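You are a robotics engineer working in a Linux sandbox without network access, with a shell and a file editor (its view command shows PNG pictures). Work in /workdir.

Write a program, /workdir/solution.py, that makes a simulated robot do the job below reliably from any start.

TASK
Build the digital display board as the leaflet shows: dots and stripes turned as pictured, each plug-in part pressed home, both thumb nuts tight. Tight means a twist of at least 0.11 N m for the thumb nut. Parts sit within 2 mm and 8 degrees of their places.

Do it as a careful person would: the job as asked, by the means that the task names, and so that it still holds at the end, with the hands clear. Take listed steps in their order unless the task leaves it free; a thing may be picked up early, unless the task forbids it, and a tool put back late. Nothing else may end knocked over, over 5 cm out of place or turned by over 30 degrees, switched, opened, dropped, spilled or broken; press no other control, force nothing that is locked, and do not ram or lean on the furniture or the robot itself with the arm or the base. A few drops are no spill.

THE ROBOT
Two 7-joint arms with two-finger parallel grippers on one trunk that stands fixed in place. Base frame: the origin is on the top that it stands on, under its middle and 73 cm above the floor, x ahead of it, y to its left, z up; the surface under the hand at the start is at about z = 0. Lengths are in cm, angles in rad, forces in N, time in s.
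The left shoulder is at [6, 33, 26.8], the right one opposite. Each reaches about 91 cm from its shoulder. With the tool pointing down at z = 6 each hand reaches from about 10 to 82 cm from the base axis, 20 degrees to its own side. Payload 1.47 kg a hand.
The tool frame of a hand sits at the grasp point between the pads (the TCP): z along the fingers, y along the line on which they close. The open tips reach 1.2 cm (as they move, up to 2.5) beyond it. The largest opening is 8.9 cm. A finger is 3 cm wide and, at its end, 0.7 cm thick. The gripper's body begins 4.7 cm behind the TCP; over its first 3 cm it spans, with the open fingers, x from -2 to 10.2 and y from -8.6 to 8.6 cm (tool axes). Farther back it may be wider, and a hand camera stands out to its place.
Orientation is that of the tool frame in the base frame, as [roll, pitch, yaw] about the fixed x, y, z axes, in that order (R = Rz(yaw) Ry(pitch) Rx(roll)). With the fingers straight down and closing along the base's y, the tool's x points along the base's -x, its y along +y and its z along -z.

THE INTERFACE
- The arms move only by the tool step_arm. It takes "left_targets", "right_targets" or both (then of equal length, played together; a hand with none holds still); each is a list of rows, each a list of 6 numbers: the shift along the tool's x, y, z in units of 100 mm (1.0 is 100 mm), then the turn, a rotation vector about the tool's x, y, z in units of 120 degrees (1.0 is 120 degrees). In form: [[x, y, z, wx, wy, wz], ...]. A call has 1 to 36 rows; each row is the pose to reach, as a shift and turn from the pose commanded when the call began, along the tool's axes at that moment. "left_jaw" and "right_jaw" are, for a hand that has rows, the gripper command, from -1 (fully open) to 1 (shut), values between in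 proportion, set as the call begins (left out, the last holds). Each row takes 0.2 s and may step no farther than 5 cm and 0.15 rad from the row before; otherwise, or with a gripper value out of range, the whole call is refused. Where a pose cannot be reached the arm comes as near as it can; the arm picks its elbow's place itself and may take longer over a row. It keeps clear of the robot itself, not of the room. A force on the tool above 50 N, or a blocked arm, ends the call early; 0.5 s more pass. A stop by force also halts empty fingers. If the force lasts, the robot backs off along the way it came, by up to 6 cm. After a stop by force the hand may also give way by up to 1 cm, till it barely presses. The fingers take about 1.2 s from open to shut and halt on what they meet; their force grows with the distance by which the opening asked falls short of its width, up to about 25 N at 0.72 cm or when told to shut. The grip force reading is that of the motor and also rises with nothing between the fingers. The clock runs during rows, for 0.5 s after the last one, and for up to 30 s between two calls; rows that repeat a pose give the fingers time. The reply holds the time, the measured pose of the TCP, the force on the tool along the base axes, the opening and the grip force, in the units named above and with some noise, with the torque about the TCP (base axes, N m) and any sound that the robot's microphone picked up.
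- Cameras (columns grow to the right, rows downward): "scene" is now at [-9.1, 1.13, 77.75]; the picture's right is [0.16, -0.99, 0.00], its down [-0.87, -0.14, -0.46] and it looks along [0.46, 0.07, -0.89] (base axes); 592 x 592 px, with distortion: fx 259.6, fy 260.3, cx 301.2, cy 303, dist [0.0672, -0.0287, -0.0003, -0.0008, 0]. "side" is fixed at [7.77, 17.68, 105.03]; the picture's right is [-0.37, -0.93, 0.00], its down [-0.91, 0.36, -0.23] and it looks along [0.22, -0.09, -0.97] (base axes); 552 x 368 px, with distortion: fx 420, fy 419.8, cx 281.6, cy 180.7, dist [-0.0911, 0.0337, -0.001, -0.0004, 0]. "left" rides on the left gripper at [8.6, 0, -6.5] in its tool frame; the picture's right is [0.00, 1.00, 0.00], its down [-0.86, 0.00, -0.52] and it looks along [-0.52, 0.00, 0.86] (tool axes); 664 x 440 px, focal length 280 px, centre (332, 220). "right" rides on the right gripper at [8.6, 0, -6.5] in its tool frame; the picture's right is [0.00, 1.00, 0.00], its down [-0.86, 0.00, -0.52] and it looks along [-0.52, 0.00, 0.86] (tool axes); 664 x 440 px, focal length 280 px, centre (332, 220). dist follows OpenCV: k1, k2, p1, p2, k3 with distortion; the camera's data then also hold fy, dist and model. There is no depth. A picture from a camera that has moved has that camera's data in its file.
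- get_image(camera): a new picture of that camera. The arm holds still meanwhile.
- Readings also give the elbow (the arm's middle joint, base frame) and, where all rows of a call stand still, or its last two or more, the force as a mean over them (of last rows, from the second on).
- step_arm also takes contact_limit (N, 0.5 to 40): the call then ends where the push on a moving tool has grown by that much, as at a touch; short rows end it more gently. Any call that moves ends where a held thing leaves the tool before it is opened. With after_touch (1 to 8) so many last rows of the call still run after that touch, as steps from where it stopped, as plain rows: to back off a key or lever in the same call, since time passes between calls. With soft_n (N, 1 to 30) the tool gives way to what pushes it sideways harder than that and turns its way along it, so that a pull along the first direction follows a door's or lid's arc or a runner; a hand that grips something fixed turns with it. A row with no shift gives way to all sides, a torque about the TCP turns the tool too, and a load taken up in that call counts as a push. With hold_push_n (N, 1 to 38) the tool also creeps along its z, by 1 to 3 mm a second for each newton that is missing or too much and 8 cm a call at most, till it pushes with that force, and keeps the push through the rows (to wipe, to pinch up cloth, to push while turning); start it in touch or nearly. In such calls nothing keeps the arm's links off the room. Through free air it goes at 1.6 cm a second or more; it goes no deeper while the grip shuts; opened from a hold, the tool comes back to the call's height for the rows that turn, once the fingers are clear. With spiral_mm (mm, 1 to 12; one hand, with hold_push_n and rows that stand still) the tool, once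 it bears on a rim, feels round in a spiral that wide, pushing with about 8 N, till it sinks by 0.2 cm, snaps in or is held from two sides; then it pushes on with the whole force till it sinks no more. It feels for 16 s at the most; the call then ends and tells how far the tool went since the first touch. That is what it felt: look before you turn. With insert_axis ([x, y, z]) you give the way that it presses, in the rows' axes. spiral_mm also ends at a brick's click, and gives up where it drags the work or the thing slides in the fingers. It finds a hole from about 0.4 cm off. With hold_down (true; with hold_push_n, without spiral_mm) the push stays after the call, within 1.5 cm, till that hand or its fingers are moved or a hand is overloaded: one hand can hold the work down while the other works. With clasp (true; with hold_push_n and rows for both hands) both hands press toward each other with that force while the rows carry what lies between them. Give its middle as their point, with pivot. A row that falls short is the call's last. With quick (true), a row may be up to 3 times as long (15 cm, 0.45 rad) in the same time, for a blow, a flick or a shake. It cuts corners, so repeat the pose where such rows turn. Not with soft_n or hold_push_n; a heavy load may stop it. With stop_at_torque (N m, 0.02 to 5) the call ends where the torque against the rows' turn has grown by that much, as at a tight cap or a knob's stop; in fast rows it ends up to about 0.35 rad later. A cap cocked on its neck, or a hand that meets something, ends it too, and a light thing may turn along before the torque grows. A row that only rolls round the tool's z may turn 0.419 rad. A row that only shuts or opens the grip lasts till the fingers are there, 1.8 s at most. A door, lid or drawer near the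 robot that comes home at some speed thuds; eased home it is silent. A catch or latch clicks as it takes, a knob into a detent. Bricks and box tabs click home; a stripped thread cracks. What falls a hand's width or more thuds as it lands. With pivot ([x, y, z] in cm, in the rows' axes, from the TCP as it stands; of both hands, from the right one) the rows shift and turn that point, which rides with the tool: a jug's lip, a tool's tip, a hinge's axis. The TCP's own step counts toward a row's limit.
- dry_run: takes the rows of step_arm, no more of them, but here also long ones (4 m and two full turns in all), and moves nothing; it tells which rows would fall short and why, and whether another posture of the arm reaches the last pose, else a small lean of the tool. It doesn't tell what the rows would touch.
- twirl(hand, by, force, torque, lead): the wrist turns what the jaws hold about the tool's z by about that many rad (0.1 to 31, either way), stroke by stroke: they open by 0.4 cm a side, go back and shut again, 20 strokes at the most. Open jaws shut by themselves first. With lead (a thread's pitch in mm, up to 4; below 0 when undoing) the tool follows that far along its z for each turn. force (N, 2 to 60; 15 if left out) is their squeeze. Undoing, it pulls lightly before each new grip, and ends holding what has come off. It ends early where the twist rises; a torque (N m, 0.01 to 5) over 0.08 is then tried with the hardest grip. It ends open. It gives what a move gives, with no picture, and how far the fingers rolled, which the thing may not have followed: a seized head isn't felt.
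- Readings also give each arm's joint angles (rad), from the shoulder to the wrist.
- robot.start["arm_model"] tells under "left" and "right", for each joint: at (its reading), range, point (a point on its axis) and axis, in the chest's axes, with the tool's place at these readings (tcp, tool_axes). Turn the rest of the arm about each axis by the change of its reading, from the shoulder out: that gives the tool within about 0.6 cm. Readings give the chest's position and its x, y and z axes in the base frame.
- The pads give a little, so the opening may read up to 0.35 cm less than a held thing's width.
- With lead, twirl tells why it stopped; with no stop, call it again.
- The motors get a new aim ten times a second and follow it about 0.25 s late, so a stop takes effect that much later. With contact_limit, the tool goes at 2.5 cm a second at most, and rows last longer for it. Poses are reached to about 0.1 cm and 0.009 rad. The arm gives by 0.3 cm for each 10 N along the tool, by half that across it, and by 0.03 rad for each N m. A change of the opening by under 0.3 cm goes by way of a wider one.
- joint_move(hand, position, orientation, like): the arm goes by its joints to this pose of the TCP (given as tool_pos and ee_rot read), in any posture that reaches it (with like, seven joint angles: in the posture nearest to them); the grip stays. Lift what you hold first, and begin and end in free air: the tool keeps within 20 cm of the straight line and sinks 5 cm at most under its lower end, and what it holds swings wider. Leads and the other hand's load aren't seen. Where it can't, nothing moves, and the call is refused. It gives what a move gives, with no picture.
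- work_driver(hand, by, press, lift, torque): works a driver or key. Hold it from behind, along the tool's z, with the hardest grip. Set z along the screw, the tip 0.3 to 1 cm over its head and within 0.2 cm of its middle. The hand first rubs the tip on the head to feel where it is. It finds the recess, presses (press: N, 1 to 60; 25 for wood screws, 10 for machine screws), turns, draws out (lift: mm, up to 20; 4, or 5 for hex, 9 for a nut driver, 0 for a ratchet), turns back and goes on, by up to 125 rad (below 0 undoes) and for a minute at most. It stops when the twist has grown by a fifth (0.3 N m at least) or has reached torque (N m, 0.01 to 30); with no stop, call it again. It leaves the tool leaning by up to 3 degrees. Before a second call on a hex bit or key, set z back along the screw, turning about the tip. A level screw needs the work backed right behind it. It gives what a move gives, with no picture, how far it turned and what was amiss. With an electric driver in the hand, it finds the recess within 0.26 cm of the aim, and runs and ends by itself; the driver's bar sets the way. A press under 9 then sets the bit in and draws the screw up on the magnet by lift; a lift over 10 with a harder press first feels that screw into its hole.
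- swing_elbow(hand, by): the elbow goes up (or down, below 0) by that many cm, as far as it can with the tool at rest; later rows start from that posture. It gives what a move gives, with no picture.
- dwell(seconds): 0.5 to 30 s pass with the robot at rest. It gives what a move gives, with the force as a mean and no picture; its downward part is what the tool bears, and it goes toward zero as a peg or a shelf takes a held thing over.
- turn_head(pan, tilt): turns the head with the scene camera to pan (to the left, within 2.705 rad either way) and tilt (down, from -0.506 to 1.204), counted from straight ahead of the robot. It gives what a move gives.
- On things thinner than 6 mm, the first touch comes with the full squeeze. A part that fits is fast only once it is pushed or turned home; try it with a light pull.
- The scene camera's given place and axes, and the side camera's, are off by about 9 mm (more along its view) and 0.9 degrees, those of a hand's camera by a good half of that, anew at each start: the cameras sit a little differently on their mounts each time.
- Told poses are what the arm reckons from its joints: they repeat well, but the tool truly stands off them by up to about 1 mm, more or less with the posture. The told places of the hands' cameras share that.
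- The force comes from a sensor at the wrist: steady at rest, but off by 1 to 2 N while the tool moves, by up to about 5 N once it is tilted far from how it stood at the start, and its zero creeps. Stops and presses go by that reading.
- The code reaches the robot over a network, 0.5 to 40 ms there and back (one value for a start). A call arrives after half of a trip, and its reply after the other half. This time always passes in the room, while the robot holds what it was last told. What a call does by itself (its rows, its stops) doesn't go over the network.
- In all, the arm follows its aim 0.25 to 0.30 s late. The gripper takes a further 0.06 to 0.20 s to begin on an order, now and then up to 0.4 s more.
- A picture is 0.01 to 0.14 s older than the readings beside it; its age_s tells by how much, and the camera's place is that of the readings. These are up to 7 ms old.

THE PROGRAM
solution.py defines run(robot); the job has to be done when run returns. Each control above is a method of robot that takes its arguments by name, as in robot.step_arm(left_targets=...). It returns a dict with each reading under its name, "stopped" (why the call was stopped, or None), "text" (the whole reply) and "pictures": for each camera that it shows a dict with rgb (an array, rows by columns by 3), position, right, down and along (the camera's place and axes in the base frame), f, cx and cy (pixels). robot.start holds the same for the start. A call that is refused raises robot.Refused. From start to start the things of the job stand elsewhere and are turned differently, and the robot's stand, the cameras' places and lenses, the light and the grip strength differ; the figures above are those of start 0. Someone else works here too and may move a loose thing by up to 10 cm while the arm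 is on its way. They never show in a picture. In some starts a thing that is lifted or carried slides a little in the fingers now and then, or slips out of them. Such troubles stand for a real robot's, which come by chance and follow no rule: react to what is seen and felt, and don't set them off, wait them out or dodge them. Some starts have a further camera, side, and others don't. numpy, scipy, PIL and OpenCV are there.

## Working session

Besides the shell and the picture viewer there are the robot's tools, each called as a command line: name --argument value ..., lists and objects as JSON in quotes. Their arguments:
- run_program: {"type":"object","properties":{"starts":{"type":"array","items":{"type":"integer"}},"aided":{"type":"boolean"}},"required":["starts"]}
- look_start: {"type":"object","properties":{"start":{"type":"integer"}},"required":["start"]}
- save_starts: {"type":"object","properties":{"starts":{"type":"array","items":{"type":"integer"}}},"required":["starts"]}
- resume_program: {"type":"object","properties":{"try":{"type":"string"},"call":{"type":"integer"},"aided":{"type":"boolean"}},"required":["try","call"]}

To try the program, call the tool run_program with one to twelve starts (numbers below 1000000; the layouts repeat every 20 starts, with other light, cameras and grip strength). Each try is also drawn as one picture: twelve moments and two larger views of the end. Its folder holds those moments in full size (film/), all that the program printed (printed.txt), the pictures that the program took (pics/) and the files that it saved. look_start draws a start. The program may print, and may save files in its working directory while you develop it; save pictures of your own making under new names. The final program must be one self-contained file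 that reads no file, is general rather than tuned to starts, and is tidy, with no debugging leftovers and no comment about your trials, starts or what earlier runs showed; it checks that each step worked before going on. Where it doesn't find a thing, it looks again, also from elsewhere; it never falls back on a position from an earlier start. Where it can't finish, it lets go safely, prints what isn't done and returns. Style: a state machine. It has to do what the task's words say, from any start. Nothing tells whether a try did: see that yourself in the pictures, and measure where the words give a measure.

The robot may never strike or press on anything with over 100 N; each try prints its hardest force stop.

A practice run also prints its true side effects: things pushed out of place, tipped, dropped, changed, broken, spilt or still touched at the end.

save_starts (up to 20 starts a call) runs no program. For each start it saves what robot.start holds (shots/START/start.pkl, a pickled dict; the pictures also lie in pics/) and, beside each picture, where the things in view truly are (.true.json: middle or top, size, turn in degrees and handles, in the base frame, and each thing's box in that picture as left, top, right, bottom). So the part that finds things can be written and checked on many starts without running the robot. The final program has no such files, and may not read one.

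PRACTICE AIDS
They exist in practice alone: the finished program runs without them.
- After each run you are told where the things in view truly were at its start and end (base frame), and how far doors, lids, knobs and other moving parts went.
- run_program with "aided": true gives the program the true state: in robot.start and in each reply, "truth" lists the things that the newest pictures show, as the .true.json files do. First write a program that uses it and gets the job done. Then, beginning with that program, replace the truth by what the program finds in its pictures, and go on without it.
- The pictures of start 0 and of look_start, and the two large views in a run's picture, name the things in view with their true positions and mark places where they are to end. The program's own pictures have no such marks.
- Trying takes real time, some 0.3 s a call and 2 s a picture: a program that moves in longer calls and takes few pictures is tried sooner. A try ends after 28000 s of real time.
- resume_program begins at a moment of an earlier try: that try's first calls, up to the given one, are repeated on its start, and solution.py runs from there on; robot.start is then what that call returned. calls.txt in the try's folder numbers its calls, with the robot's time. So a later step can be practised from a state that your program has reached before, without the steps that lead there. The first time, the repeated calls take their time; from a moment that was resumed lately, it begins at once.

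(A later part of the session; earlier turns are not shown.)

```bash
cd /workdir; cat src/d_models.py src/c_solid.py
```

```text
# ----------------------------------------------------------------------------
# The kit, the fixtures and the hand
# ----------------------------------------------------------------------------

PIN = 0.55
PCB_TOP, SOCKET_TOP, TIGHT_NUT = 1.6, 2.2, 3.55
STUDS = {"left": -7.9, "right": 7.9}
FULL_OPENING = 8.89


@dataclass(eq=False)
class Kind:
    """A sort of part. Its frame stands at its foot; a round body has its axis along z."""

    name: str
    size: tuple
    solids: list
    pins: list = ()
    round: bool = False
    spins: int = 1
    flips: bool = False

    def __post_init__(self):
        self.middle = np.array([0, 0, PIN * bool(self.pins) + self.size[2] / 2])
        self.half = np.array(self.size) / 2
        self.body = Shape(self.solids)
        self.shape = Shape(self.solids + list(self.pins))
        flips = [np.eye(3), rot(X, 180)][:1 + self.flips]
        self.same = [self.turned(rot(Z, 360 * i / self.spins) @ R) for i in range(self.spins) for R in flips]
        self.rests, self.firmness = self._rests()

    def turned(self, R):
        return pose(self.middle) @ pose(R=R) @ pose(-self.middle)

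    def _rests(self):
        """The poses in which the part lies on a level surface with its middle above the origin, and how firmly."""
        rests, firmness = [], []
        corners = self.shape.corners - self.middle
        for facet in ConvexHull(corners).equations:
            up, height = -facet[:3], -facet[3]
            R = Rotation.align_vectors([Z], [up])[0].as_matrix()
            feet = (corners[corners @ up < 0.02 - height] @ R[:2].T).astype(np.float32)
            margin = cv2.pointPolygonTest(cv2.convexHull(feet), (0, 0), True)
            if self.round and abs(up[2]) < 0.05:
                up, R, margin = Y, rot(X, 90), 0.2 * self.size[2]
            known = any(up @ (rest @ T)[2, :3] > 0.99 for rest in rests for T in self.same)
            if height < 2 and (margin > 0.145 * height or up[2] > 0.999) and not known:
                rests.append(pose(height * Z, R) @ pose(-self.middle))
                firmness.append(margin / height)
        return rests, firmness


def block(length, width, height, paint, top=None, x=0, y=0, z=0, **flags):
    return prism(oblong(x, y, length, width), z, z + height, paint, top, **flags)


def disc(diameter, height, paint, top=None, bottom=None, x=0, y=0, z=0, n=24):
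    return prism(circle(x, y, diameter / 2, n), z, z + height, paint, top, bottom)


def dot(x, y, diameter, z, paint):
    return mark(circle(x, y, diameter / 2, 12), z, paint)


def combs(length, apart):
    return [block(length, 0.08, PIN, "pins", y=y, thin=True) for y in (-apart / 2, apart / 2)]


def legs(span, count=2):
    return [block(0.1, 0.1, PIN, "wire", x=x) for x in np.linspace(-span / 2, span / 2, count)]


def digit():
    top = PIN + 0.85
    bars = [oblong(0.11 * y - 0.065, y, 1.0, 0.26) for y in (-1.19, 0, 1.19)]
    bars += [[(x + 0.11 * b + a, b) for a, b in oblong(0, y, 0.26, 0.95)] for x in (-0.63, 0.52) for y in (-0.6, 0.6)]
    marks = [mark(bar, top, "white") for bar in bars] + [dot(0.9, -1.24, 0.36, top, "red")]
    return Kind("digit", (2.5, 3.4, 0.85), [block(2.5, 3.4, 0.85, "grey", "face", z=PIN), *marks], combs(1.2, 2.54))


def colon():
    marks = [dot(0, y, 0.38, PIN + 0.85, "white") for y in (-0.6, 0.6)]
    return Kind("colon", (1.0, 3.4, 0.85), [block(1.0, 3.4, 0.85, "grey", "black", z=PIN), *marks], combs(0.45, 2.54), spins=2)


def chip(name, length, width, spot, text, rows):
    marks = [dot(*spot, 0.3, PIN + 0.45, "white"), mark(oblong(0.2, 0, text, 0.33), PIN + 0.45, "text")]
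    return Kind(name, (length, width, 0.45), [block(length, width, 0.45, "black", z=PIN), *marks], combs(length - 0.35, rows))


def capacitor(name, diameter, height, paint, apart):
    sleeve = ["stripe" if abs(i - 13) <= 1 else paint for i in range(27)]
    marks = [dot(0, 0, 0.8 * diameter, PIN + height, "lid"), mark(oblong(-0.45 * diameter, 0, 0.1 * diameter, 0.32 * diameter), PIN + height, "stripe")]
    return Kind(name, (diameter, diameter, height), [disc(diameter, height, sleeve, z=PIN, n=27), *marks], legs(apart), round=True)


def ring(name, diameter, height, paint, top, hole):
    mouth = dot(0, 0, hole, height, "hole")
    solids = [disc(diameter, height, paint, top, top), mouth, mouth.moved(pose(height * Z, rot(X, 180)))]
    return Kind(name, (diameter, diameter, height), solids, round=True, spins=24, flips=True)


def cap(paint):
    solids = [disc(1.28, 0.92, paint), dot(0, 0, 0.45, 0, "hole").moved(pose(R=rot(X, 180)))]
    return Kind(f"{paint} cap", (1.28, 1.28, 0.92), solids, round=True, spins=24)


def pane():
    outline = [(i * x, j * y) for i, j in ((1, 1), (-1, 1), (-1, -1), (1, -1)) for x, y in ((8.8, 1.85), (8.55, 2.1))[::i * j]]
    holes = [dot(x, 0, 0.48, 0.25, "hole") for x in (-7.9, 7.9)]
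    return Kind("pane", (17.6, 4.2, 0.25), [prism(outline, 0, 0.25, "glass"), *holes], spins=2)


KINDS = {kind.name: kind for kind in [
    digit(), colon(), pane(), cap("red"), cap("yellow"),
    chip("long chip", 3.55, 1.5, (-1.37, -0.51), 1.5, 1.2),
    chip("short chip", 2.0, 1.0, (-0.58, -0.29), 1.0, 0.76),
    capacitor("blue capacitor", 1.3, 2.15, "blue", 0.5),
    capacitor("brown capacitor", 1.0, 1.55, "brown", 0.35),
    Kind("relay", (1.9, 1.5, 1.45), [block(1.9, 1.5, 1.45, "orange", z=PIN)], combs(1.25, 1.0), spins=2),
    Kind("buzzer", (1.6, 1.6, 0.95), [disc(1.6, 0.95, "black", z=PIN), dot(0, 0, 0.26, PIN + 0.95, "pit")], legs(0.7, 3),
         round=True, spins=2),
    Kind("fuse", (0.62, 0.62, 3.2), [disc(0.62, 0.6, "metal", n=12), disc(0.58, 2.0, "white", z=0.6, n=12),
                                     disc(0.62, 0.6, "metal", z=2.6, n=12)], round=True, spins=24, flips=True),
    Kind("cell", (2.0, 2.0, 0.32), [disc(2.0, 0.32, "metal", "mirror", "mirror")], round=True, spins=24, flips=True),
    ring("spacer", 1.1, 1.7, "nylon", "white", 0.5),
    ring("nut", 1.8, 0.72, "knurl", "brass", 0.44),
]}


@dataclass(eq=False)
class Seat:
    """Where a part belongs in the board's frame: x runs to the right and y to the back."""

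    label: str
    kind: Kind
    place: np.ndarray
    entry: float = PIN  # how far above its place the part first meets the board
    push: float = 14.0  # the force that sends it home, N
    snaps: bool = True
    drop: float = 0.0  # how far above its place it may be let go


def lying(name, x, y, z, R):
    """The pose of a part on its side, from its middle."""
    return pose([x, y, z], R) @ pose(-KINDS[name].middle)


def seat(label, name, x, y, z=SOCKET_TOP - PIN, R=None, **how):
    return Seat(label, KINDS[name], pose([x, y, z]) if R is None else lying(name, x, y, z, R), **how)


SEATS = [
    *[seat(f"digit {i + 1}", "digit", x, 3.3) for i, x in enumerate((-5.1, -2.2, 2.2, 5.1))],
    seat("colon", "colon", 0, 3.3),
    seat("long chip", "long chip", -5.2, -1.2), seat("short chip", "short chip", -0.4, -1.2),
    seat("brown capacitor", "brown capacitor", 6.8, -1.2), seat("blue capacitor", "blue capacitor", 3.4, -1.2),
    seat("buzzer", "buzzer", -3.4, -4.3), seat("relay", "relay", -6.8, -4.3),
    seat("fuse", "fuse", 0.1, -4.3, 2.4, rot(Y, 90) @ rot(Z, 90), entry=0.5),
    seat("cell", "cell", 3.5, -4.3, 2.6, rot(X, 90), entry=0.9, push=4, snaps=False, drop=0.5),
    *[seat(f"{paint} cap", f"{paint} cap", x, -4.3, 2.05, entry=0.45, push=17) for paint, x in (("red", 6.1), ("yellow", 8.3))],
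    *[seat(f"{side} spacer", "spacer", x, 3.3, PCB_TOP, entry=2.95, push=4, snaps=False, drop=1.0) for side, x in STUDS.items()],
    seat("pane", "pane", 0, 3.3, 3.3, entry=1.25, push=4, snaps=False),
    *[seat(f"{side} nut", "nut", x, 3.3, 3.9, entry=0.65, push=4, snaps=False) for side, x in STUDS.items()],
]

# Where the rack keeps parts, in its own frame.
HOMES = {"pane": pose([0, 4.2, 2]), "fuse": lying("fuse", 0.45, -4.8, 2, rot(Y, 90) @ rot(Z, 90)), "cell": lying("cell", 5.4, -4.8, 2, rot(X, 90))}


def socket(x, y, length, width, slot, apart, foot=PCB_TOP, paint="black"):
    slots = [mark(oblong(x, y + dy, slot, 0.16), foot + 0.6, "pit") for dy in {-apart / 2, apart / 2}]
    return [block(length, width, 0.6, paint, x=x, y=y, z=foot), *slots]


def board_shape():
    solids = [block(23.35, 13.1, 0.5, "navy", y=0.15)]
    for i in (-1, 1):
        for j in (-1, 1):
            solids += [block(0.5, 1.7, 1.22, "navy", x=9.8 * i, y=0.15 + 5.7 * j, z=0.5),
                       block(1.2, 0.5, 1.22, "navy", x=8.95 * i, y=0.15 + 6.3 * j, z=0.5)]
        solids += [dot(10.8 * i, 0.15, 0.8, 0.5, "metal"), disc(0.36, 2.95, "metal", x=7.9 * i, y=3.3, z=PCB_TOP, n=8),
                   block(0.5, 0.9, 0.9, "metal", x=0.1 + i, y=-4.3, z=PCB_TOP, thin=True),
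                   block(0.1, 0.6, 1.0, "metal", x=0.1 + 1.73 * i, y=-4.3, z=PCB_TOP, thin=True),
                   block(1.2, 1.2, 0.43, "black", x=7.2 + 1.1 * i, y=-4.3, z=PCB_TOP),
                   disc(0.4, 0.47, "metal", x=7.2 + 1.1 * i, y=-4.3, z=2.03, n=8)]
    solids += [block(19, 12, 0.16, "green", y=0.15, z=PCB_TOP - 0.16), block(2.6, 0.9, 0.9, "black", x=3.5, y=-4.3, z=PCB_TOP)]
    for row in [(x, 3.3, 2.3, 3.2, 1.32, 2.54) for x in (-5.1, -2.2, 2.2, 5.1)] + [
            (0, 3.3, 1.0, 3.2, 0.56, 2.54), (-5.2, -1.2, 3.8, 1.8, 3.35, 1.2), (-0.4, -1.2, 2.2, 1.3, 1.75, 0.76),
            (3.4, -1.2, 1.3, 0.9, 0.65, 0), (6.8, -1.2, 1.1, 0.9, 0.49, 0), (-6.8, -4.3, 2.1, 1.7, 1.35, 1.0),
            (-3.4, -4.3, 1.5, 1.0, 0.9, 0)]:
        solids += socket(*row)
    return Shape(solids, 0.25)


def foam_shape():
    solids = [block(18, 13.6, 1.0, "pink")]
    for row in [(x, 4.0, 2.5, 3.4, 1.35, 2.54) for x in (-6.6, -2.2, 2.2, 6.6)] + [
            (-7.0, -2.6, 1.2, 3.4, 0.6, 2.54), (-2.0, -0.4, 4.0, 2.0, 3.4, 1.2), (2.8, -0.4, 1.5, 1.1, 0.7, 0),
            (6.8, -0.4, 1.3, 1.1, 0.55, 0), (-2.0, -4.4, 2.4, 1.5, 1.8, 0.76), (2.8, -4.4, 2.3, 1.9, 1.4, 1.0),
            (6.8, -4.4, 1.7, 1.2, 0.95, 0)]:
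        solids += socket(*row, foot=1.0, paint="pink")
    return Shape(solids, 0.3)


def rack_shape():
    solids = [block(19, 13.6, 1.0, "pine"), block(2.9, 1.1, 0.8, "pine", x=5.4, y=-4.8, z=1)]
    for i in (-1, 1):
        solids += [block(0.75, 3.2, 1.0, "pine", x=5.5 * i, y=4.2, z=1), block(0.35, 1.25, 0.9, "pine", x=0.45 + i, y=-4.8, z=1),
                   disc(0.3, 0.8, "pine", x=-5.4 + 1.8 * i, y=-0.6, z=1, n=6)]
    return Shape(solids, 0.3)


BOARD, FOAM, RACK = board_shape(), foam_shape(), rack_shape()
LEAFLET = Shape([prism([(0, 0), (22, 0), (22, 34), (20, 34)], -21, 21, "print").moved(pose(R=rot(X, 90)))], 0.5)
FULL_RACK = Shape(RACK.solids + [KINDS["pane"].solids[0].moved(HOMES["pane"])], 0.3)


# The camera mast and the columns of the arms.
POSTS = np.array([[0, 0, 0], [6, 33, 0], [6, -33, 0]])
STAND = Shape([disc(9.9, 5.5, "black", n=16), disc(7, 9, "black", n=12), block(20, 5.3, 2.6, "black", x=-2.7, z=8.1),
               disc(4, 75, "black", n=8).moved(pose([-0.5, 0, 10], rot(Y, -9))),
               *[disc(width, height, "paper", x=x, y=y, n=16) for x, y, _ in POSTS[1:] for width, height in ((9.6, 20), (12.8, 1.2))]], 0.3)


def room_shape(board, leaflets):
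    """What the arms keep clear of, from the board's place and the poses that the leaflet may have."""
    walls = [block(400, 100, 280, "paper", y=board[1] + 61.5 + 50, z=-80), block(100, 400, 280, "paper", x=board[0] + 39 + 50, z=-80)]
    columns = [disc(14.8, 20, "paper", x=x, y=y, n=16) for x, y, _ in POSTS[1:]]  # the robot keeps this far from itself
    return Shape(walls + columns + STAND.solids[:4] + [solid.moved(T) for T in leaflets for solid in LEAFLET.solids])


# Spheres round the hand in the tool frame (x, y, z, radius); the last HAND_TIPS are the fingers.
HAND_BALLS = np.array([[0, 0, -13, 5], [0, 2.5, -8.5, 4], [0, -2.5, -8.5, 4], [0, 6, -5, 2.6], [0, -6, -5, 2.6],
                       [8.9, 0, -6.8, 2.3], [6, 0, -10, 2.3], [0, 2.5, -2, 2.2], [0, -2.5, -2, 2.2], [0, 0, 0.8, 1.7]])
HAND_TIPS = 3


def fingertip(opening):
    """How far the fingers reach beyond the TCP."""
    return np.sqrt(5.5 ** 2 - (opening / 2 - 0.9) ** 2) - 3.03


def finger_solids(opening):
    """The plate, the rib and the links of both fingers, in the tool frame."""
    y, z = 0.51 * opening - 0.014, fingertip(opening)

    def rib(half, outline):
        return prism(outline, -half, half, "black").moved(pose(R=np.array([Y, Z, X]).T))

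    plate = [(-1.6, z - 4.1), (-1.6, z - 0.23), (-1.37, z), (1.37, z), (1.6, z - 0.23), (1.6, z - 4.1)]
    finger = [prism(plate, -y - 0.62, -y, "black").moved(pose(R=rot(X, 90))),
              rib(0.8, oblong(y + 0.96, z - 2.4, 0.69, 2.48)),
              rib(2.3, [(y + 0.1, z - 4.4), (y + 0.7, z - 3.9), (y + 1.5, z - 4.2), (y + 1.6, z - 5.0), (2.7, -7.5), (0.3, -7.5)]),
              rib(1.1, [(y, z - 3.4), (y + 1.5, z - 3.4), (0.6 * y + 4.5, -5.5), (0.6 * y + 0.7, -5.5)])]
    return finger + [solid.moved(pose(R=rot(Z, 180))) for solid in finger]

# ----------------------------------------------------------------------------
# Shapes: convex solids with painted faces
# ----------------------------------------------------------------------------


@dataclass
class Solid:
    corners: np.ndarray
    faces: list
    paints: list
    flat: bool = False
    thin: bool = False

    def __post_init__(self):
        loops = [self.corners[f] for f in self.faces]
        self.normals = unit([np.cross(p, np.roll(p, -1, 0)).sum(0) for p in loops])
        self.offsets = np.array([n @ p[0] for n, p in zip(self.normals, loops)])

    def moved(self, T):
        return Solid(apply(T, self.corners), self.faces, self.paints, self.flat, self.thin)


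def prism(outline, z0, z1, paint, top=None, bottom=None, **flags):
    """A convex outline drawn up from z0 to z1; `paint` is one for all sides, or a list."""
    outline = np.array(outline, float)
    n = len(outline)
    if np.sum(outline[:, 0] * np.roll(outline[:, 1], -1) - outline[:, 1] * np.roll(outline[:, 0], -1)) < 0:
        outline = outline[::-1]
    sides = [paint] * n if isinstance(paint, str) else list(paint)
    corners = np.vstack([np.c_[outline, np.full(n, z0)], np.c_[outline, np.full(n, z1)]])
    faces = [[i, (i + 1) % n, (i + 1) % n + n, i + n] for i in range(n)] + [list(range(n, 2 * n)), list(range(n))[::-1]]
    return Solid(corners, faces, sides + [top or sides[0], bottom or sides[0]], **flags)


def oblong(x, y, length, width):
    return [(x + i * length / 2, y + j * width / 2) for i, j in ((-1, -1), (1, -1), (1, 1), (-1, 1))]


def circle(x, y, radius, n=24):
    a = (np.arange(n) + 0.5) * 2 * np.pi / n
    return np.c_[x + radius * np.cos(a), y + radius * np.sin(a)]


def mark(outline, z, paint):
    """Print on an upward face at the height z."""
    return prism(outline, z - 0.001, z + 0.008, paint, flat=True)


class Shape:
    """Solids with sample points along their edges and over their faces."""

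    def __init__(self, solids, step=0.1):
        self.solids = solids
        bodies = [s for s in solids if not s.flat]
        self.corners = np.vstack([s.corners for s in bodies])
        self.centre = (self.corners.min(0) + self.corners.max(0)) / 2
        self.radius = np.linalg.norm(self.corners - self.centre, axis=1).max()
        self.step = step
        self.plane_normals = np.vstack([s.normals for s in bodies])
        self.plane_offsets = np.concatenate([s.offsets for s in bodies])
        self.first_plane = np.cumsum([0] + [len(s.faces) for s in bodies[:-1]])
        self._edges = None
        self._skins = {}

    def distance(self, points):
        """A lower bound of the distance from points to the shape; below 0 inside it."""
        gaps = points @ self.plane_normals.T - self.plane_offsets
        return np.maximum.reduceat(gaps, self.first_plane, axis=-1).min(-1)

    def hides(self, points, eye, grow=-0.005):
        """Which of the points the shape hides from the eye."""
        gaps = (points @ self.plane_normals.T - self.plane_offsets - grow).astype(np.float32)
        rate = (self.plane_normals @ eye - self.plane_offsets - grow).astype(np.float32) - gaps
        rate[np.abs(rate) < 1e-6] = 1e-6
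        t = -gaps / rate
        enter = np.maximum.reduceat(np.where(rate < 0, t, 0), self.first_plane, axis=1)
        leave = np.minimum.reduceat(np.where(rate > 0, t, 1), self.first_plane, axis=1)
        return (np.maximum(enter, 0) < leave).any(1)

    def in_drawing_order(self, eye):
        """The solids from the bottom up, and of those on one level the far ones first."""
        return sorted(self.solids, key=lambda s: (s.flat, round(s.corners[:, 2].min(), 1), -np.linalg.norm(s.corners.mean(0) - eye)))

    @property
    def edges(self):
        """Points on the edges, with the step to the next, the normals and paints of the two faces, and which are print."""
        if self._edges is None:
            rows, paints, printed = [], [], []
            for s in self.solids:
                if s.thin:
                    continue
                owner = {(f[i - 1], f[i]): k for k, f in enumerate(s.faces) for i in range(len(f))}
                for (i, j), a in owner.items():
                    b, along = owner[j, i], s.corners[j] - s.corners[i]
                    length = np.linalg.norm(along)
                    if i < j and length > 0.015:
                        n = max(1, round(length / self.step))
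                        for t in (np.arange(n) + 0.5) / n:
                            rows.append([s.corners[i] + t * along, along / n, s.normals[a], s.normals[b]])
                            paints.append([PAINTS.index(s.paints[a]), PAINTS.index(s.paints[b])])
                            printed.append(s.flat)
            self._edges = *np.array(rows).transpose(1, 0, 2), np.array(paints), np.array(printed)
        return self._edges

    def skin(self, step):
        """Points over the outer faces, with their normals scaled by the area that they stand for, and their paints."""
        if step not in self._skins:
            points, areas, paints = [], [], []
            marks = [s for s in self.solids if s.flat]
            for s in self.solids:
                for face, normal, paint in zip(s.faces, s.normals, s.paints):
                    if s.flat and face is not s.faces[-2]:
                        continue
                    p, area = scatter(s.corners[face], normal, step)
                    keep = self.distance(p + 0.02 * normal) > 0
                    for m in marks:
                        if m is not s:
                            keep &= ((p + 0.004 * normal) @ m.normals.T - m.offsets).max(1) > 0
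                    points += list(p[keep])
                    areas += [normal * area] * keep.sum()
                    paints += [PAINTS.index(paint)] * keep.sum()
            self._skins[step] = np.array(points, np.float32), np.array(areas, np.float32), np.array(paints)
        return self._skins[step]


def scatter(loop, normal, step):
    """Points spread evenly over a convex face, and the area of each."""
    sides = np.roll(loop, -1, 0) - loop
    u = unit(sides[np.linalg.norm(sides, axis=1).argmax()])
    axes = np.array([u, np.cross(normal, u)])
    flat = (loop - loop[0]) @ axes.T
    low, span = flat.min(0), np.ptp(flat, axis=0)
    n = np.maximum(1, np.round(span / step)).astype(int)
    grid = low + (np.argwhere(np.ones(n)) + 0.5) * span / n
    points = loop[0] + grid @ axes
    inward = np.cross(normal, sides)
    points = points[(points @ inward.T >= np.sum(inward * loop, 1)).all(1)]
    return points, np.linalg.norm(np.cross(loop, np.roll(loop, -1, 0)).sum(0)) / 2 / max(len(points), 1)
```

```bash
cd /workdir; cat src/e_view.py src/f_fit.py
```

```text
# ----------------------------------------------------------------------------
# Pictures
# ----------------------------------------------------------------------------

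# How each paint looks: mean and spread of log red/green, log green/blue and log brightness against the table nearby.
LOOKS = {
    "wood": [(0.25, 0.29, 0.0, 0.03, 0.04, 0.08, 0.97), (0.22, 0.21, -0.03, 0.03, 0.05, 0.14, 0.03)],
    "pine": [(0.23, 0.31, 0.02, 0.03, 0.04, 0.11, 1.0)],
    "pink": [(0.39, -0.05, 0.08, 0.03, 0.03, 0.1, 1.0)],
    "green": [(-0.41, 0.29, -0.43, 0.07, 0.04, 0.1, 0.49), (-0.58, 0.38, -0.44, 0.06, 0.04, 0.1, 0.31),
              (-0.23, 0.18, -0.32, 0.08, 0.05, 0.19, 0.2)],
    "navy": [(-0.2, -0.3, -0.33, 0.04, 0.04, 0.11, 0.52), (-0.11, -0.22, -0.36, 0.04, 0.04, 0.12, 0.48)],
    "paper": [(0.03, 0.02, 0.25, 0.04, 0.04, 0.2, 1.0)],
    "print": [(0.03, 0.02, 0.25, 0.04, 0.04, 0.2, 0.5), (-0.3, 0.2, -0.3, 0.3, 0.2, 0.4, 0.5)],
    "black": [(0.05, -0.01, -0.62, 0.03, 0.03, 0.17, 0.79), (0.18, 0.15, -0.44, 0.04, 0.06, 0.31, 0.16),
              (0.06, 0.02, -0.13, 0.03, 0.03, 0.33, 0.06)],
    "face": [(0.07, 0.02, -0.6, 0.04, 0.04, 0.16, 0.67), (0.08, 0.05, 0.07, 0.03, 0.03, 0.35, 0.33)],
    "white": [(0.06, 0.04, 0.49, 0.03, 0.03, 0.14, 0.87), (0.06, 0.03, -0.35, 0.03, 0.03, 0.33, 0.13)],
    "grey": [(0.07, 0.02, 0.38, 0.03, 0.04, 0.17, 0.84), (0.0, -0.08, 0.12, 0.04, 0.04, 0.31, 0.16)],
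    "text": [(0.04, 0.02, 0.02, 0.02, 0.03, 0.17, 0.76), (0.05, 0.0, -0.51, 0.03, 0.03, 0.16, 0.24)],
    "red": [(0.95, 0.14, -0.35, 0.08, 0.06, 0.13, 0.6), (0.61, 0.13, -0.11, 0.17, 0.11, 0.22, 0.4)],
    "yellow": [(0.2, 0.94, 0.13, 0.03, 0.14, 0.12, 0.71), (0.17, 0.58, 0.27, 0.05, 0.18, 0.15, 0.29)],
    "orange": [(0.41, 0.79, 0.04, 0.04, 0.14, 0.13, 0.76), (0.32, 0.42, 0.16, 0.04, 0.09, 0.18, 0.24)],
    "blue": [(-0.29, -0.52, -0.25, 0.08, 0.05, 0.14, 0.53), (-0.11, -0.39, -0.05, 0.07, 0.08, 0.2, 0.29),
             (0.06, -0.16, 0.16, 0.08, 0.13, 0.25, 0.18)],
    "brown": [(0.54, 0.21, -0.43, 0.07, 0.06, 0.14, 0.64), (0.28, 0.11, 0.0, 0.09, 0.07, 0.19, 0.36)],
    "stripe": [(0.06, 0.0, 0.45, 0.04, 0.05, 0.15, 0.92), (0.0, -0.18, 0.13, 0.04, 0.07, 0.25, 0.08)],
    "metal": [(0.06, 0.01, 0.31, 0.04, 0.04, 0.2, 0.68), (0.17, 0.16, 0.12, 0.03, 0.05, 0.21, 0.27),
              (-0.06, -0.02, -0.08, 0.07, 0.09, 0.29, 0.05)],
    "lid": [(0.2, 0.14, 0.14, 0.04, 0.07, 0.15, 0.52), (0.07, -0.01, 0.41, 0.03, 0.05, 0.18, 0.48)],
    "nylon": [(0.07, 0.04, 0.4, 0.03, 0.04, 0.14, 0.7), (0.12, 0.12, 0.31, 0.03, 0.04, 0.19, 0.3)],
    "wire": [(0.2, 0.15, -0.07, 0.04, 0.06, 0.22, 0.55), (0.08, 0.01, 0.39, 0.04, 0.05, 0.23, 0.29),
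             (0.12, -0.1, -0.2, 0.1, 0.1, 0.24, 0.16)],
    "mirror": [(0.16, 0.2, 0.32, 0.03, 0.03, 0.13, 0.6), (0.16, 0.2, 0.32, 0.03, 0.03, 0.13, 0.3),
               (0.09, 0.04, 0.42, 0.03, 0.04, 0.13, 0.1)],
    "brass": [(0.25, 0.66, -0.09, 0.03, 0.08, 0.21, 0.79), (0.05, 0.29, 0.55, 0.05, 0.22, 0.14, 0.21)],
    "knurl": [(0.37, 0.9, -0.2, 0.03, 0.13, 0.13, 0.57), (0.24, 0.45, 0.16, 0.04, 0.16, 0.13, 0.43)],
    "glass": [(1.05, 0.16, -1.33, 0.02, 0.07, 0.16, 0.5), (0.92, 0.11, -1.1, 0.1, 0.09, 0.24, 0.2),
              (0.56, 0.04, -1.2, 0.13, 0.05, 0.22, 0.3)],
    "hole": [(0.05, 0.06, -0.11, 0.03, 0.04, 0.47, 0.77), (0.26, 0.73, -0.39, 0.05, 0.15, 0.29, 0.23)],
    "pit": [(0.05, -0.01, -1.05, 0.03, 0.03, 0.38, 0.91), (0.57, -0.08, -0.74, 0.11, 0.03, 0.35, 0.09)],
    "pins": [(0.16, 0.14, -0.16, 0.03, 0.04, 0.29, 0.55), (0.12, 0.05, -0.58, 0.04, 0.05, 0.25, 0.1),
             (0.25, 0.3, -0.05, 0.04, 0.06, 0.19, 0.1), (0.06, 0.02, 0.42, 0.04, 0.04, 0.22, 0.25)],
}
PAINTS = list(LOOKS)
# Shade darkens a paint and tints it like the table. Odds of each depth of shade on level, slanted and upright faces:
SHADES = np.outer([0, 0.25, 0.5, 0.75, 1, 1.25], [0.11, 0.13, -0.7])
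SHADE_ODDS = np.array([[0.85, 0.1, 0.03, 0.012, 0.005, 0.003], [0.3, 0.3, 0.2, 0.12, 0.06, 0.02], [0.03, 0.08, 0.17, 0.3, 0.3, 0.12]])
# The large surfaces by which the light is judged (table, foam, board, fixture): mean look and spread of the hue.
GROUNDS = np.float32([[0.25, 0.3, 0, 0.035, 0.04], [0.39, -0.04, 0.06, 0.04, 0.04], [-0.45, 0.33, -0.45, 0.16, 0.08], [-0.16, -0.26, -0.38, 0.07, 0.06]])

# Colours are binned, more finely near that of the table; the last bin stands for pixels that tell nothing.
BINS = np.array([44, 44, 28])
BIN_MIDDLE, BIN_SCALE, BIN_STEP = np.array([0.2, 0.2, -0.3]), np.array([0.2, 0.2, 1.0]), np.array([0.1, 0.11, 0.085])
BLIND = BINS.prod()


def colour_bins(features):
    index = np.clip(np.arcsinh((features - BIN_MIDDLE) / BIN_SCALE) / BIN_STEP + BINS / 2, 0, BINS - 1).astype(np.uint16)
    return ((index[..., 0] * BINS[1] + index[..., 1]) * BINS[2] + index[..., 2]).astype(np.uint16)


def paint_costs():
    """For each paint, slope of the face and colour bin, how unlikely the face is to look like that."""
    scales = [BIN_MIDDLE[i] + BIN_SCALE[i] * np.sinh((np.arange(BINS[i]) + 0.5 - BINS[i] / 2) * BIN_STEP[i]) for i in range(3)]
    table = np.zeros((len(PAINTS), len(SHADE_ODDS), BLIND + 1), np.float32)
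    for rows, blobs in zip(table, LOOKS.values()):
        blobs = np.array(blobs)
        means = blobs[:, :3] + SHADES[:, None]
        bells = [np.exp(-0.5 * ((scales[i] - means[..., i, None]) / blobs[:, 3 + i, None]) ** 2) / blobs[:, 3 + i, None] for i in range(3)]
        density = np.einsum("k,ska,skb,skc->sabc", blobs[:, 6], *bells).reshape(len(SHADES), -1)
        rows[:, :-1] = -np.log(SHADE_ODDS @ density + 3)
    return table.reshape(-1, BLIND + 1)


COSTS = paint_costs()


def look_of(paints, upward):
    """The rows of COSTS for paints on faces whose normals have these upward parts."""
    return 3 * paints + (upward < 0.85) + (upward < 0.3)


def log_colour(rgb):
    r, g, b = cv2.split(np.log(cv2.GaussianBlur(rgb.astype(np.float32), (0, 0), 0.6) + 8))
    return cv2.merge([r - g, g - b, (r + 2 * g + b) / 4])


def colour_cast(colour):
    """By how much a picture's hues are off, going by the table, the paper and the other large surfaces."""
    chroma = colour[::5, ::5, :2][colour[::5, ::5, 2] > np.log(55)]
    hues = np.arange(-1.2, 1.21, 0.02)
    counts = np.histogram2d(*chroma.T, [hues, hues])[0].astype(np.float32)
    grid = np.stack(np.meshgrid(hues[20:-20], hues[20:-20], indexing="ij"), -1)
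    surfaces = np.vstack([GROUNDS, LOOKS["paper"][0][:5]])
    odds = np.exp(-0.5 * (((grid[:, :, None] - surfaces[:, :2]) / surfaces[:, 3:]) ** 2).sum(3)) @ [60, 10, 8, 8, 35]
    fit = cv2.matchTemplate(counts, np.log1p(odds).astype(np.float32), cv2.TM_CCORR)
    casts = grid[:len(fit), :len(fit)] + 0.41
    cast = casts.reshape(-1, 2)[np.argmax(fit * np.exp(-np.sum(casts ** 2, 2)))]
    table = np.linalg.norm(chroma - GROUNDS[0, :2] - cast, axis=1) < 0.08
    return np.float32(np.median(chroma[table], axis=0) - GROUNDS[0, :2] if table.any() else cast)


def told_pose(picture):
    axes = np.array([picture["right"], picture["down"], picture["along"]], float).T
    return pose(picture["position"], Rotation.from_matrix(axes).as_matrix())


class Camera:
    """A hand camera: where the robot says it is mounted, how far off it truly sits, and its colour cast."""

    def __init__(self, picture, tool):
        self.told_mount = inv(tool) @ told_pose(picture)
        self.error = np.eye(4)
        self.focal, self.centre = float(picture["f"]), np.float32([picture["cx"], picture["cy"]]) - 0.5
        self.casts = []

    def balance(self, colour):
        """Take the colour cast out of a picture, going by this and the first few others."""
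        if len(self.casts) < 9:
            self.casts.append(colour_cast(colour))
        colour[..., :2] -= np.median(self.casts, axis=0)


class View:
    """A picture from a hand camera, with what is known to be in the way."""

    def __init__(self, picture, camera, tool, opening, balls, held=None):
        self.rgb = np.asarray(picture["rgb"])
        self.smooth = cv2.GaussianBlur(self.rgb, (0, 0), 0.7)
        self.camera, self.opening, self.balls = camera, opening, balls
        self.tool, self.held = tool, held
        self.size = np.array(self.rgb.shape[1::-1])
        self.blocked = self.colours = self.bins = self.ground = None
        self.develop()

    eye = property(lambda self: self.tool @ self.camera.told_mount @ self.camera.error)

    def develop(self):
        self.blocked = self._blocked()
        self.colours = self._colours()

    def pixels(self, local):
        return local[..., :2] / np.maximum(local[..., 2:], 0.5) * self.camera.focal + self.camera.centre

    def project(self, points):
        return self.pixels(apply(inv(self.eye), points))

    def rays(self, pixels):
        flat = (np.asarray(pixels, float) - self.camera.centre) / self.camera.focal
        return unit(np.concatenate([flat, np.ones_like(flat[..., :1])], -1)) @ self.eye[:3, :3].T

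    def at_height(self, pixels, z):
        rays, origin = self.rays(pixels), self.eye[:3, 3]
        return origin + rays * (z - origin[2]) / np.minimum(rays[..., 2:], -1e-3)

    def offsets(self, pixels):
        """Places in the flattened picture; those outside it fall on its blind border."""
        u, v = (np.clip(pixels[..., i] + 0.5, 0, self.size[i] - 1).astype(np.int32) for i in (0, 1))
        return v * np.int32(self.size[0]) + u

    def sees(self, points):
        return ~self.blocked.ravel()[self.offsets(self.project(points))]

    def grid(self, step):
        return np.stack(np.meshgrid(*[(np.arange(n // step) + 0.5) * step - 0.5 for n in self.size]), -1)

    def enlarged(self, coarse):
        return cv2.resize(coarse, tuple(self.size), interpolation=cv2.INTER_LINEAR)

    def draw(self, canvas, solids, T, value=None):
        """Fill in the faces that the solids turn to the camera, with the value or their paints."""
        local = inv(self.eye) @ T
        eye = inv(local)[:3, 3]
        for solid in solids:
            corners = apply(local, solid.corners)
            for k in np.flatnonzero(solid.normals @ eye > solid.offsets):
                loop = in_front(corners[solid.faces[k]])
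                if len(loop) > 2:
                    outline = np.round(self.pixels(loop) * 8).astype(np.int32)
                    look = look_of(PAINTS.index(solid.paints[k]), T[2, :3] @ solid.normals[k])
                    cv2.fillConvexPoly(canvas, outline, int(look) if value is None else value, shift=3)

    def expect(self, things):
        """Work out how well the table and the things on it, as (shape, pose) from the bottom up, explain each pixel."""
        self.bins = self.colours.copy()
        paints = np.full(self.bins.shape, look_of(PAINTS.index("wood"), 1), np.uint8)
        for shape, T in things:
            self.draw(paints, shape.in_drawing_order(apply(inv(T), self.eye[:3, 3])), T)
        near = np.ones((3, 3), np.uint8)
        layers = paints, cv2.dilate(paints, near), cv2.erode(paints, near)
        self.ground = np.minimum.reduce([COSTS[layer, self.bins] for layer in layers]).astype(np.float16)
        for shape, T in things:
            if shape is LEAFLET:
                self.overlook(shape.solids, shifted(T, -0.3 * T[:3, 0]))
        return paints

    def overlook(self, solids, T):
        """From now on the pixels that show these solids tell nothing."""
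        mask = np.zeros(self.bins.shape, np.uint8)
        self.draw(mask, solids, T, 1)
        covered = cv2.dilate(mask, np.ones((5, 5), np.uint8)) > 0
        self.bins[covered], self.ground[covered] = BLIND, 0

    def _blocked(self):
        """The pixels that show the robot itself or what it holds."""
        rays = self.rays(self.grid(4))
        reach = self.balls[:, :3] - self.eye[:3, 3]
        along = rays @ reach.T
        arms = ((np.sum(reach ** 2, 1) - along ** 2 < self.balls[:, 3] ** 2) & (along > 0)).any(2)
        mask = self.enlarged(arms.astype(np.uint8))
        self.draw(mask, STAND.solids, np.eye(4), 1)
        self.draw(mask, finger_solids(self.opening), self.tool, 1)
        if self.held:
            self.draw(mask, self.held[0].shape.solids, self.tool @ self.held[1], 1)
        mask = cv2.dilate(mask, np.ones((9, 9) if self.camera.error[:3, 3].any() else (29, 29), np.uint8))
        mask[[0, -1]] = mask[:, [0, -1]] = 1
        return mask > 0

    def _colours(self):
        """Each pixel's colour, with the light that falls there taken out."""
        colour = log_colour(self.rgb)
        self.camera.balance(colour)
        small = colour[2::4, 2::4]
        match = np.exp(-0.25 * (((small[:, :, None, :2] - GROUNDS[:, :2]) / GROUNDS[:, 3:]) ** 2).sum(3))
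        samples, trust = small[..., 2] - GROUNDS[match.argmax(2), 2], match.max(2) * ~self.blocked[2::4, 2::4]
        light = np.full_like(samples, np.sum(samples * trust) / (trust.sum() + 1e-6))
        for blur, slack in ((12, 1.0), (5, 0.35), (3, 0.2)):
            weight = trust * np.exp(-0.5 * ((samples - light) / slack) ** 2)
            light = (cv2.GaussianBlur(samples * weight, (0, 0), blur) + 0.02 * light) / (cv2.GaussianBlur(weight, (0, 0), blur) + 0.02)
        colour[..., 2] -= self.enlarged(light)
        return np.where(self.blocked, BLIND, colour_bins(colour)).astype(np.uint16)


def in_front(loop, near=1.0):
    """The part of a polygon, in camera axes, that lies in front of the camera."""
    if loop[:, 2].min() >= near:
        return loop
    kept = []
    for a, b in zip(loop, np.roll(loop, -1, 0)):
        if a[2] >= near:
            kept.append(a)
        if (a[2] < near) != (b[2] < near):
            kept.append(a + (b - a) * (near - a[2]) / (b[2] - a[2]))
    return np.array(kept)

# ----------------------------------------------------------------------------
# Fitting shapes to pictures
# ----------------------------------------------------------------------------

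RANDOM = np.random.default_rng(0)


def nudged(T, centre, moves):
    """The pose T after each of the moves: a shift and a rotation vector about the centre, in base axes."""
    moves = np.atleast_2d(moves)
    turns = Rotation.from_rotvec(moves[:, 3:]).as_matrix()
    poses = np.tile(np.eye(4), (len(moves), 1, 1))
    poses[:, :3, :3] = turns @ T[:3, :3]
    poses[:, :3, 3] = turns @ (T[:3, 3] - centre) + centre + moves[:, :3]
    return poses


def likeness(views, shape, poses, step, shaded=False):
    """How much better than the ground behind it the shape explains the pictures at each pose, and its area in them.

    With `shaded`, faces that the shape itself hides are left out; that is slower.
    """
    points, areas, paints = shape.skin(step)
    poses = np.reshape(poses, (-1, 4, 4))
    score, area, whole = np.zeros((3, len(poses)))
    batch = 1 + 60000 // len(points)
    for some in (slice(i, i + batch) for i in range(0, len(poses), batch)):
        looks = look_of(paints, poses[some, 2, :3] @ unit(areas).T) * (BLIND + 1)
        for view in views:
            local = (inv(view.eye) @ poses[some]).astype(np.float32)
            seen = points @ local[:, :3, :3].transpose(0, 2, 1) + local[:, None, :3, 3]
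            eyes = -np.einsum("nab,na->nb", local[:, :3, :3], local[:, :3, 3])
            weight = np.maximum(0, eyes @ areas.T - np.sum(areas * points, 1)) * view.camera.focal ** 2 / np.maximum(seen[..., 2], 3) ** 3
            if shaded:
                weight *= [~shape.hides(points, eye) for eye in eyes]
            at = view.offsets(view.pixels(seen))
            bins = view.bins.ravel()[at]
            score[some] += np.sum(weight * (view.ground.ravel()[at] - COSTS.ravel()[looks + bins]), 1)
            area[some] += np.sum(weight * (bins != BLIND), 1)
            whole[some] += weight.sum(1)
    return score, np.maximum(area, whole / 2)


def climb(score, T, centre, play, rounds=8, tries=100):
    """The best pose near T, found by drawing poses ever closer round the best ones so far."""
    mean, cover = np.zeros(6), play.T @ play
    for _ in range(rounds):
        moves = np.vstack([mean, RANDOM.multivariate_normal(mean, cover, tries)])
        best = moves[np.argsort(-score(nudged(T, centre, moves)))[:tries // 8]]
        cover = 0.3 * cover + 0.7 * (best - mean).T @ (best - mean) / len(best)
        mean = best.mean(0)
    return nudged(T, centre, mean)[0]


class Outline:
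    """The edges of a shape as they are found in a picture, within `reach` pixels of where its pose puts them."""

    def __init__(self, view, shape, T, reach, others=(), among=None, with_print=False):
        self.view = view
        points, steps, one, two, paints, printed = shape.edges
        eye = apply(inv(T), view.eye[:3, 3])
        first, second = np.sum(one * (eye - points), 1) > 0, np.sum(two * (eye - points), 1) > 0
        keep = ((first ^ second) | (first & second & (paints[:, 0] != paints[:, 1]))) & (~printed | (with_print or reach < 2.5))
        keep &= among(points) if among else view.sees(apply(T, points))
        for blocker, place, grow in [(shape, T, -0.005), *[(*other, 0.08) for other in others]]:
            keep[keep] = ~blocker.hides(apply(inv(place) @ T, points[keep]), apply(inv(place), view.eye[:3, 3]), grow)
        self.points = points[keep]
        self.pixels = view.project(apply(T, self.points))
        along = view.project(apply(T, self.points + steps[keep])) - self.pixels
        self.normals = unit(along)[:, ::-1] * [1, -1]
        self.lengths = np.minimum(np.linalg.norm(along, axis=1), 4)
        self.weights, self.slopes = self.lengths, np.zeros((0, 1))
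        if keep.any():
            self._search(unit(along), reach)

    def _search(self, along, reach):
        across = np.arange(-reach - 1, reach + 1.1, 0.5)
        line = self.pixels[:, None] + across[:, None] * self.normals[:, None]
        lines = [(line + k * along[:, None]).astype(np.float32) for k in (-1, 0, 1)]
        profile = sum(cv2.remap(self.view.smooth, places, None, cv2.INTER_LINEAR).astype(np.float32) for places in lines)
        slope = self.slopes = np.linalg.norm(profile[:, 2:] - profile[:, :-2], axis=2) / (profile[:, 1:-1].mean((1, 2)) + 90)[:, None]
        peaks = slope[:, 1:-1] * (slope[:, 1:-1] >= np.maximum(slope[:, 2:], slope[:, :-2]))
        i = (peaks * np.exp(-0.5 * (across[2:-2] / reach) ** 2)).argmax(1)
        rows = np.arange(len(i))
        before, top, after = (slope[rows, i + k] for k in range(3))
        offset = across[2 + i] + np.clip(0.25 * (before - after) / np.minimum(before - 2 * top + after, -1e-6), -0.5, 0.5)
        self.pixels = self.pixels + offset[:, None] * self.normals
        self.weights = self.lengths * np.clip((peaks[rows, i] - 0.03) / 0.08, 0, 1)

    def misses(self, T):
        return np.sum((self.view.project(apply(T, self.points)) - self.pixels) * self.normals, 1)


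def share_found(outlines, poses):
    found = sum(outline.weights @ np.exp(-outline.misses(T) ** 2) for outline, T in zip(outlines, poses))
    return found / (sum(outline.lengths.sum() for outline in outlines) + 1e-6)


def descend(misses, weights, spread, scale, guess=0):
    """The values, each about zero within its spread, that make the misses least. Misses over `scale` count little."""
    spread = np.asarray(spread, float)
    guess = guess + np.zeros(len(spread))
    start = misses(guess)
    slopes = np.stack([(misses(guess + 1e-3 * row) - start) / 1e-3 for row in np.diag(spread)], 1)
    x = guess / spread
    start = start - slopes @ x
    for _ in range(5):
        trust = 0.1 * weights / (scale ** 2 + (start + slopes @ x) ** 2)
        x = -np.linalg.solve((slopes.T * trust) @ slopes + np.eye(len(x)), (slopes.T * trust) @ start)
    return x * spread


def snug(views, shape, T, play, reaches=(3, 2, 1.5), others=(), among=None):
    """The pose near T at which the edges fit best, and the share of the edges that are found there."""
    start, centre, x = T, apply(T, shape.centre), 0
    for reach in reaches:
        outlines = [Outline(view, shape, T, reach, others, among) for view in views]

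        def misses(values):
            moved = nudged(start, centre, values @ play)[0]
            return np.concatenate([outline.misses(moved) for outline in outlines])

        x = descend(misses, np.concatenate([outline.weights for outline in outlines]), np.ones(len(play)), reach / 4, x)
        T = nudged(start, centre, x @ play)[0]
    return T, share_found(outlines, [T] * len(outlines))


def lined_up(views, shape, T, span, others=()):
    """The pose T shifted over the table, by up to the span, to where the most of its edges lie on edges in the pictures."""
    shifts = np.stack(np.meshgrid(*[np.linspace(-span, span, 25)] * 2), -1).reshape(-1, 2)
    scores = np.zeros(len(shifts))
    for view in views:
        outline = Outline(view, shape, T, 16, others, with_print=True)
        rates = np.array([outline.misses(shifted(T, 0.1 * axis)) - outline.misses(T) for axis in (X, Y)]) / 0.1
        plain = np.clip((outline.slopes - 0.03) / 0.15, 0, 1)
        at = np.clip(np.round(2 * shifts @ rates + (plain.shape[1] - 1) / 2), 0, plain.shape[1] - 1).astype(int)
        scores += plain[np.arange(len(plain)), at] @ outline.lengths
    return shifted(T, np.r_[shifts[scores.argmax()], 0])


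def level(shift, turn):
    """The play of a thing that stays flat on the table: each row is a likely move, as `nudged` takes it."""
    return np.diag([shift, shift, 0, 0, 0, turn])[[0, 1, 5]]


def free(shift, turn):
    return np.diag([shift] * 3 + [turn] * 3)


def difference(a, b):
    """The shift and the rotation vector that lead from the pose b to a, in base axes."""
    return np.r_[a[:3, 3] - b[:3, 3], rotvec(a[:3, :3] @ b[:3, :3].T)]


def calibrate(camera, views, board):
    """Find how the camera truly sits, from pictures that show the fingers and the board with the hand turned different ways.

    Returns the board's pose, and the least share of edges found on the board or the fingers.
    """
    sightings, shares = [], []
    for view in views:
        T = climb(lambda poses: likeness([view], BOARD, poses, 0.5)[0], board, board[:3, 3], level(1.2, 0.04))
        T = climb(lambda poses: likeness([view], BOARD, poses, 0.4)[0], T, T[:3, 3], np.diag([0.2, 0.2, 0.5, 0.015, 0.015, 0.01]), 6, 60)
        T, share = snug([view], BOARD, T, free(0.3, 0.02), (5, 3, 2, 1.5))
        sightings.append(inv(view.eye) @ T)
        shares.append(share)
    fingers = [Shape(finger_solids(view.opening), 0.08) for view in views]
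    spread = np.r_[free(0.4, 0.006).diagonal(), 1, 1, 0.003]
    x = np.zeros(len(spread))
    for reach in (0, 9, 6, 4, 2.5, 1.5, 1.5):
        outlines = [Outline(view, shape, view.tool, reach, among=lambda p: p[:, 2] > fingertip(view.opening) - 2.8)
                    for view, shape in zip(views, fingers) if reach]

        def misses(values):
            camera.error, place = twist(values[:6]), board @ twist(np.r_[values[6:8], 0, 0, 0, values[8]])
            apart = [difference(view.eye @ T, place) / free(0.05, 0.002).diagonal() * (reach + 1) / 12 for view, T in zip(views, sightings)]
            return np.concatenate(apart + [outline.misses(outline.view.tool) for outline in outlines])

        weights = np.concatenate([np.full(6 * len(views), 90)] + [outline.weights / 3 for outline in outlines])
        x = descend(misses, weights, spread, (reach + 1) / 4 if reach else 3, x)
        misses(x)
    for view in views:
        view.develop()
    return board @ twist(np.r_[x[6:8], 0, 0, 0, x[8]]), min(np.median(shares), share_found(outlines, [view.tool for view in views]))
```

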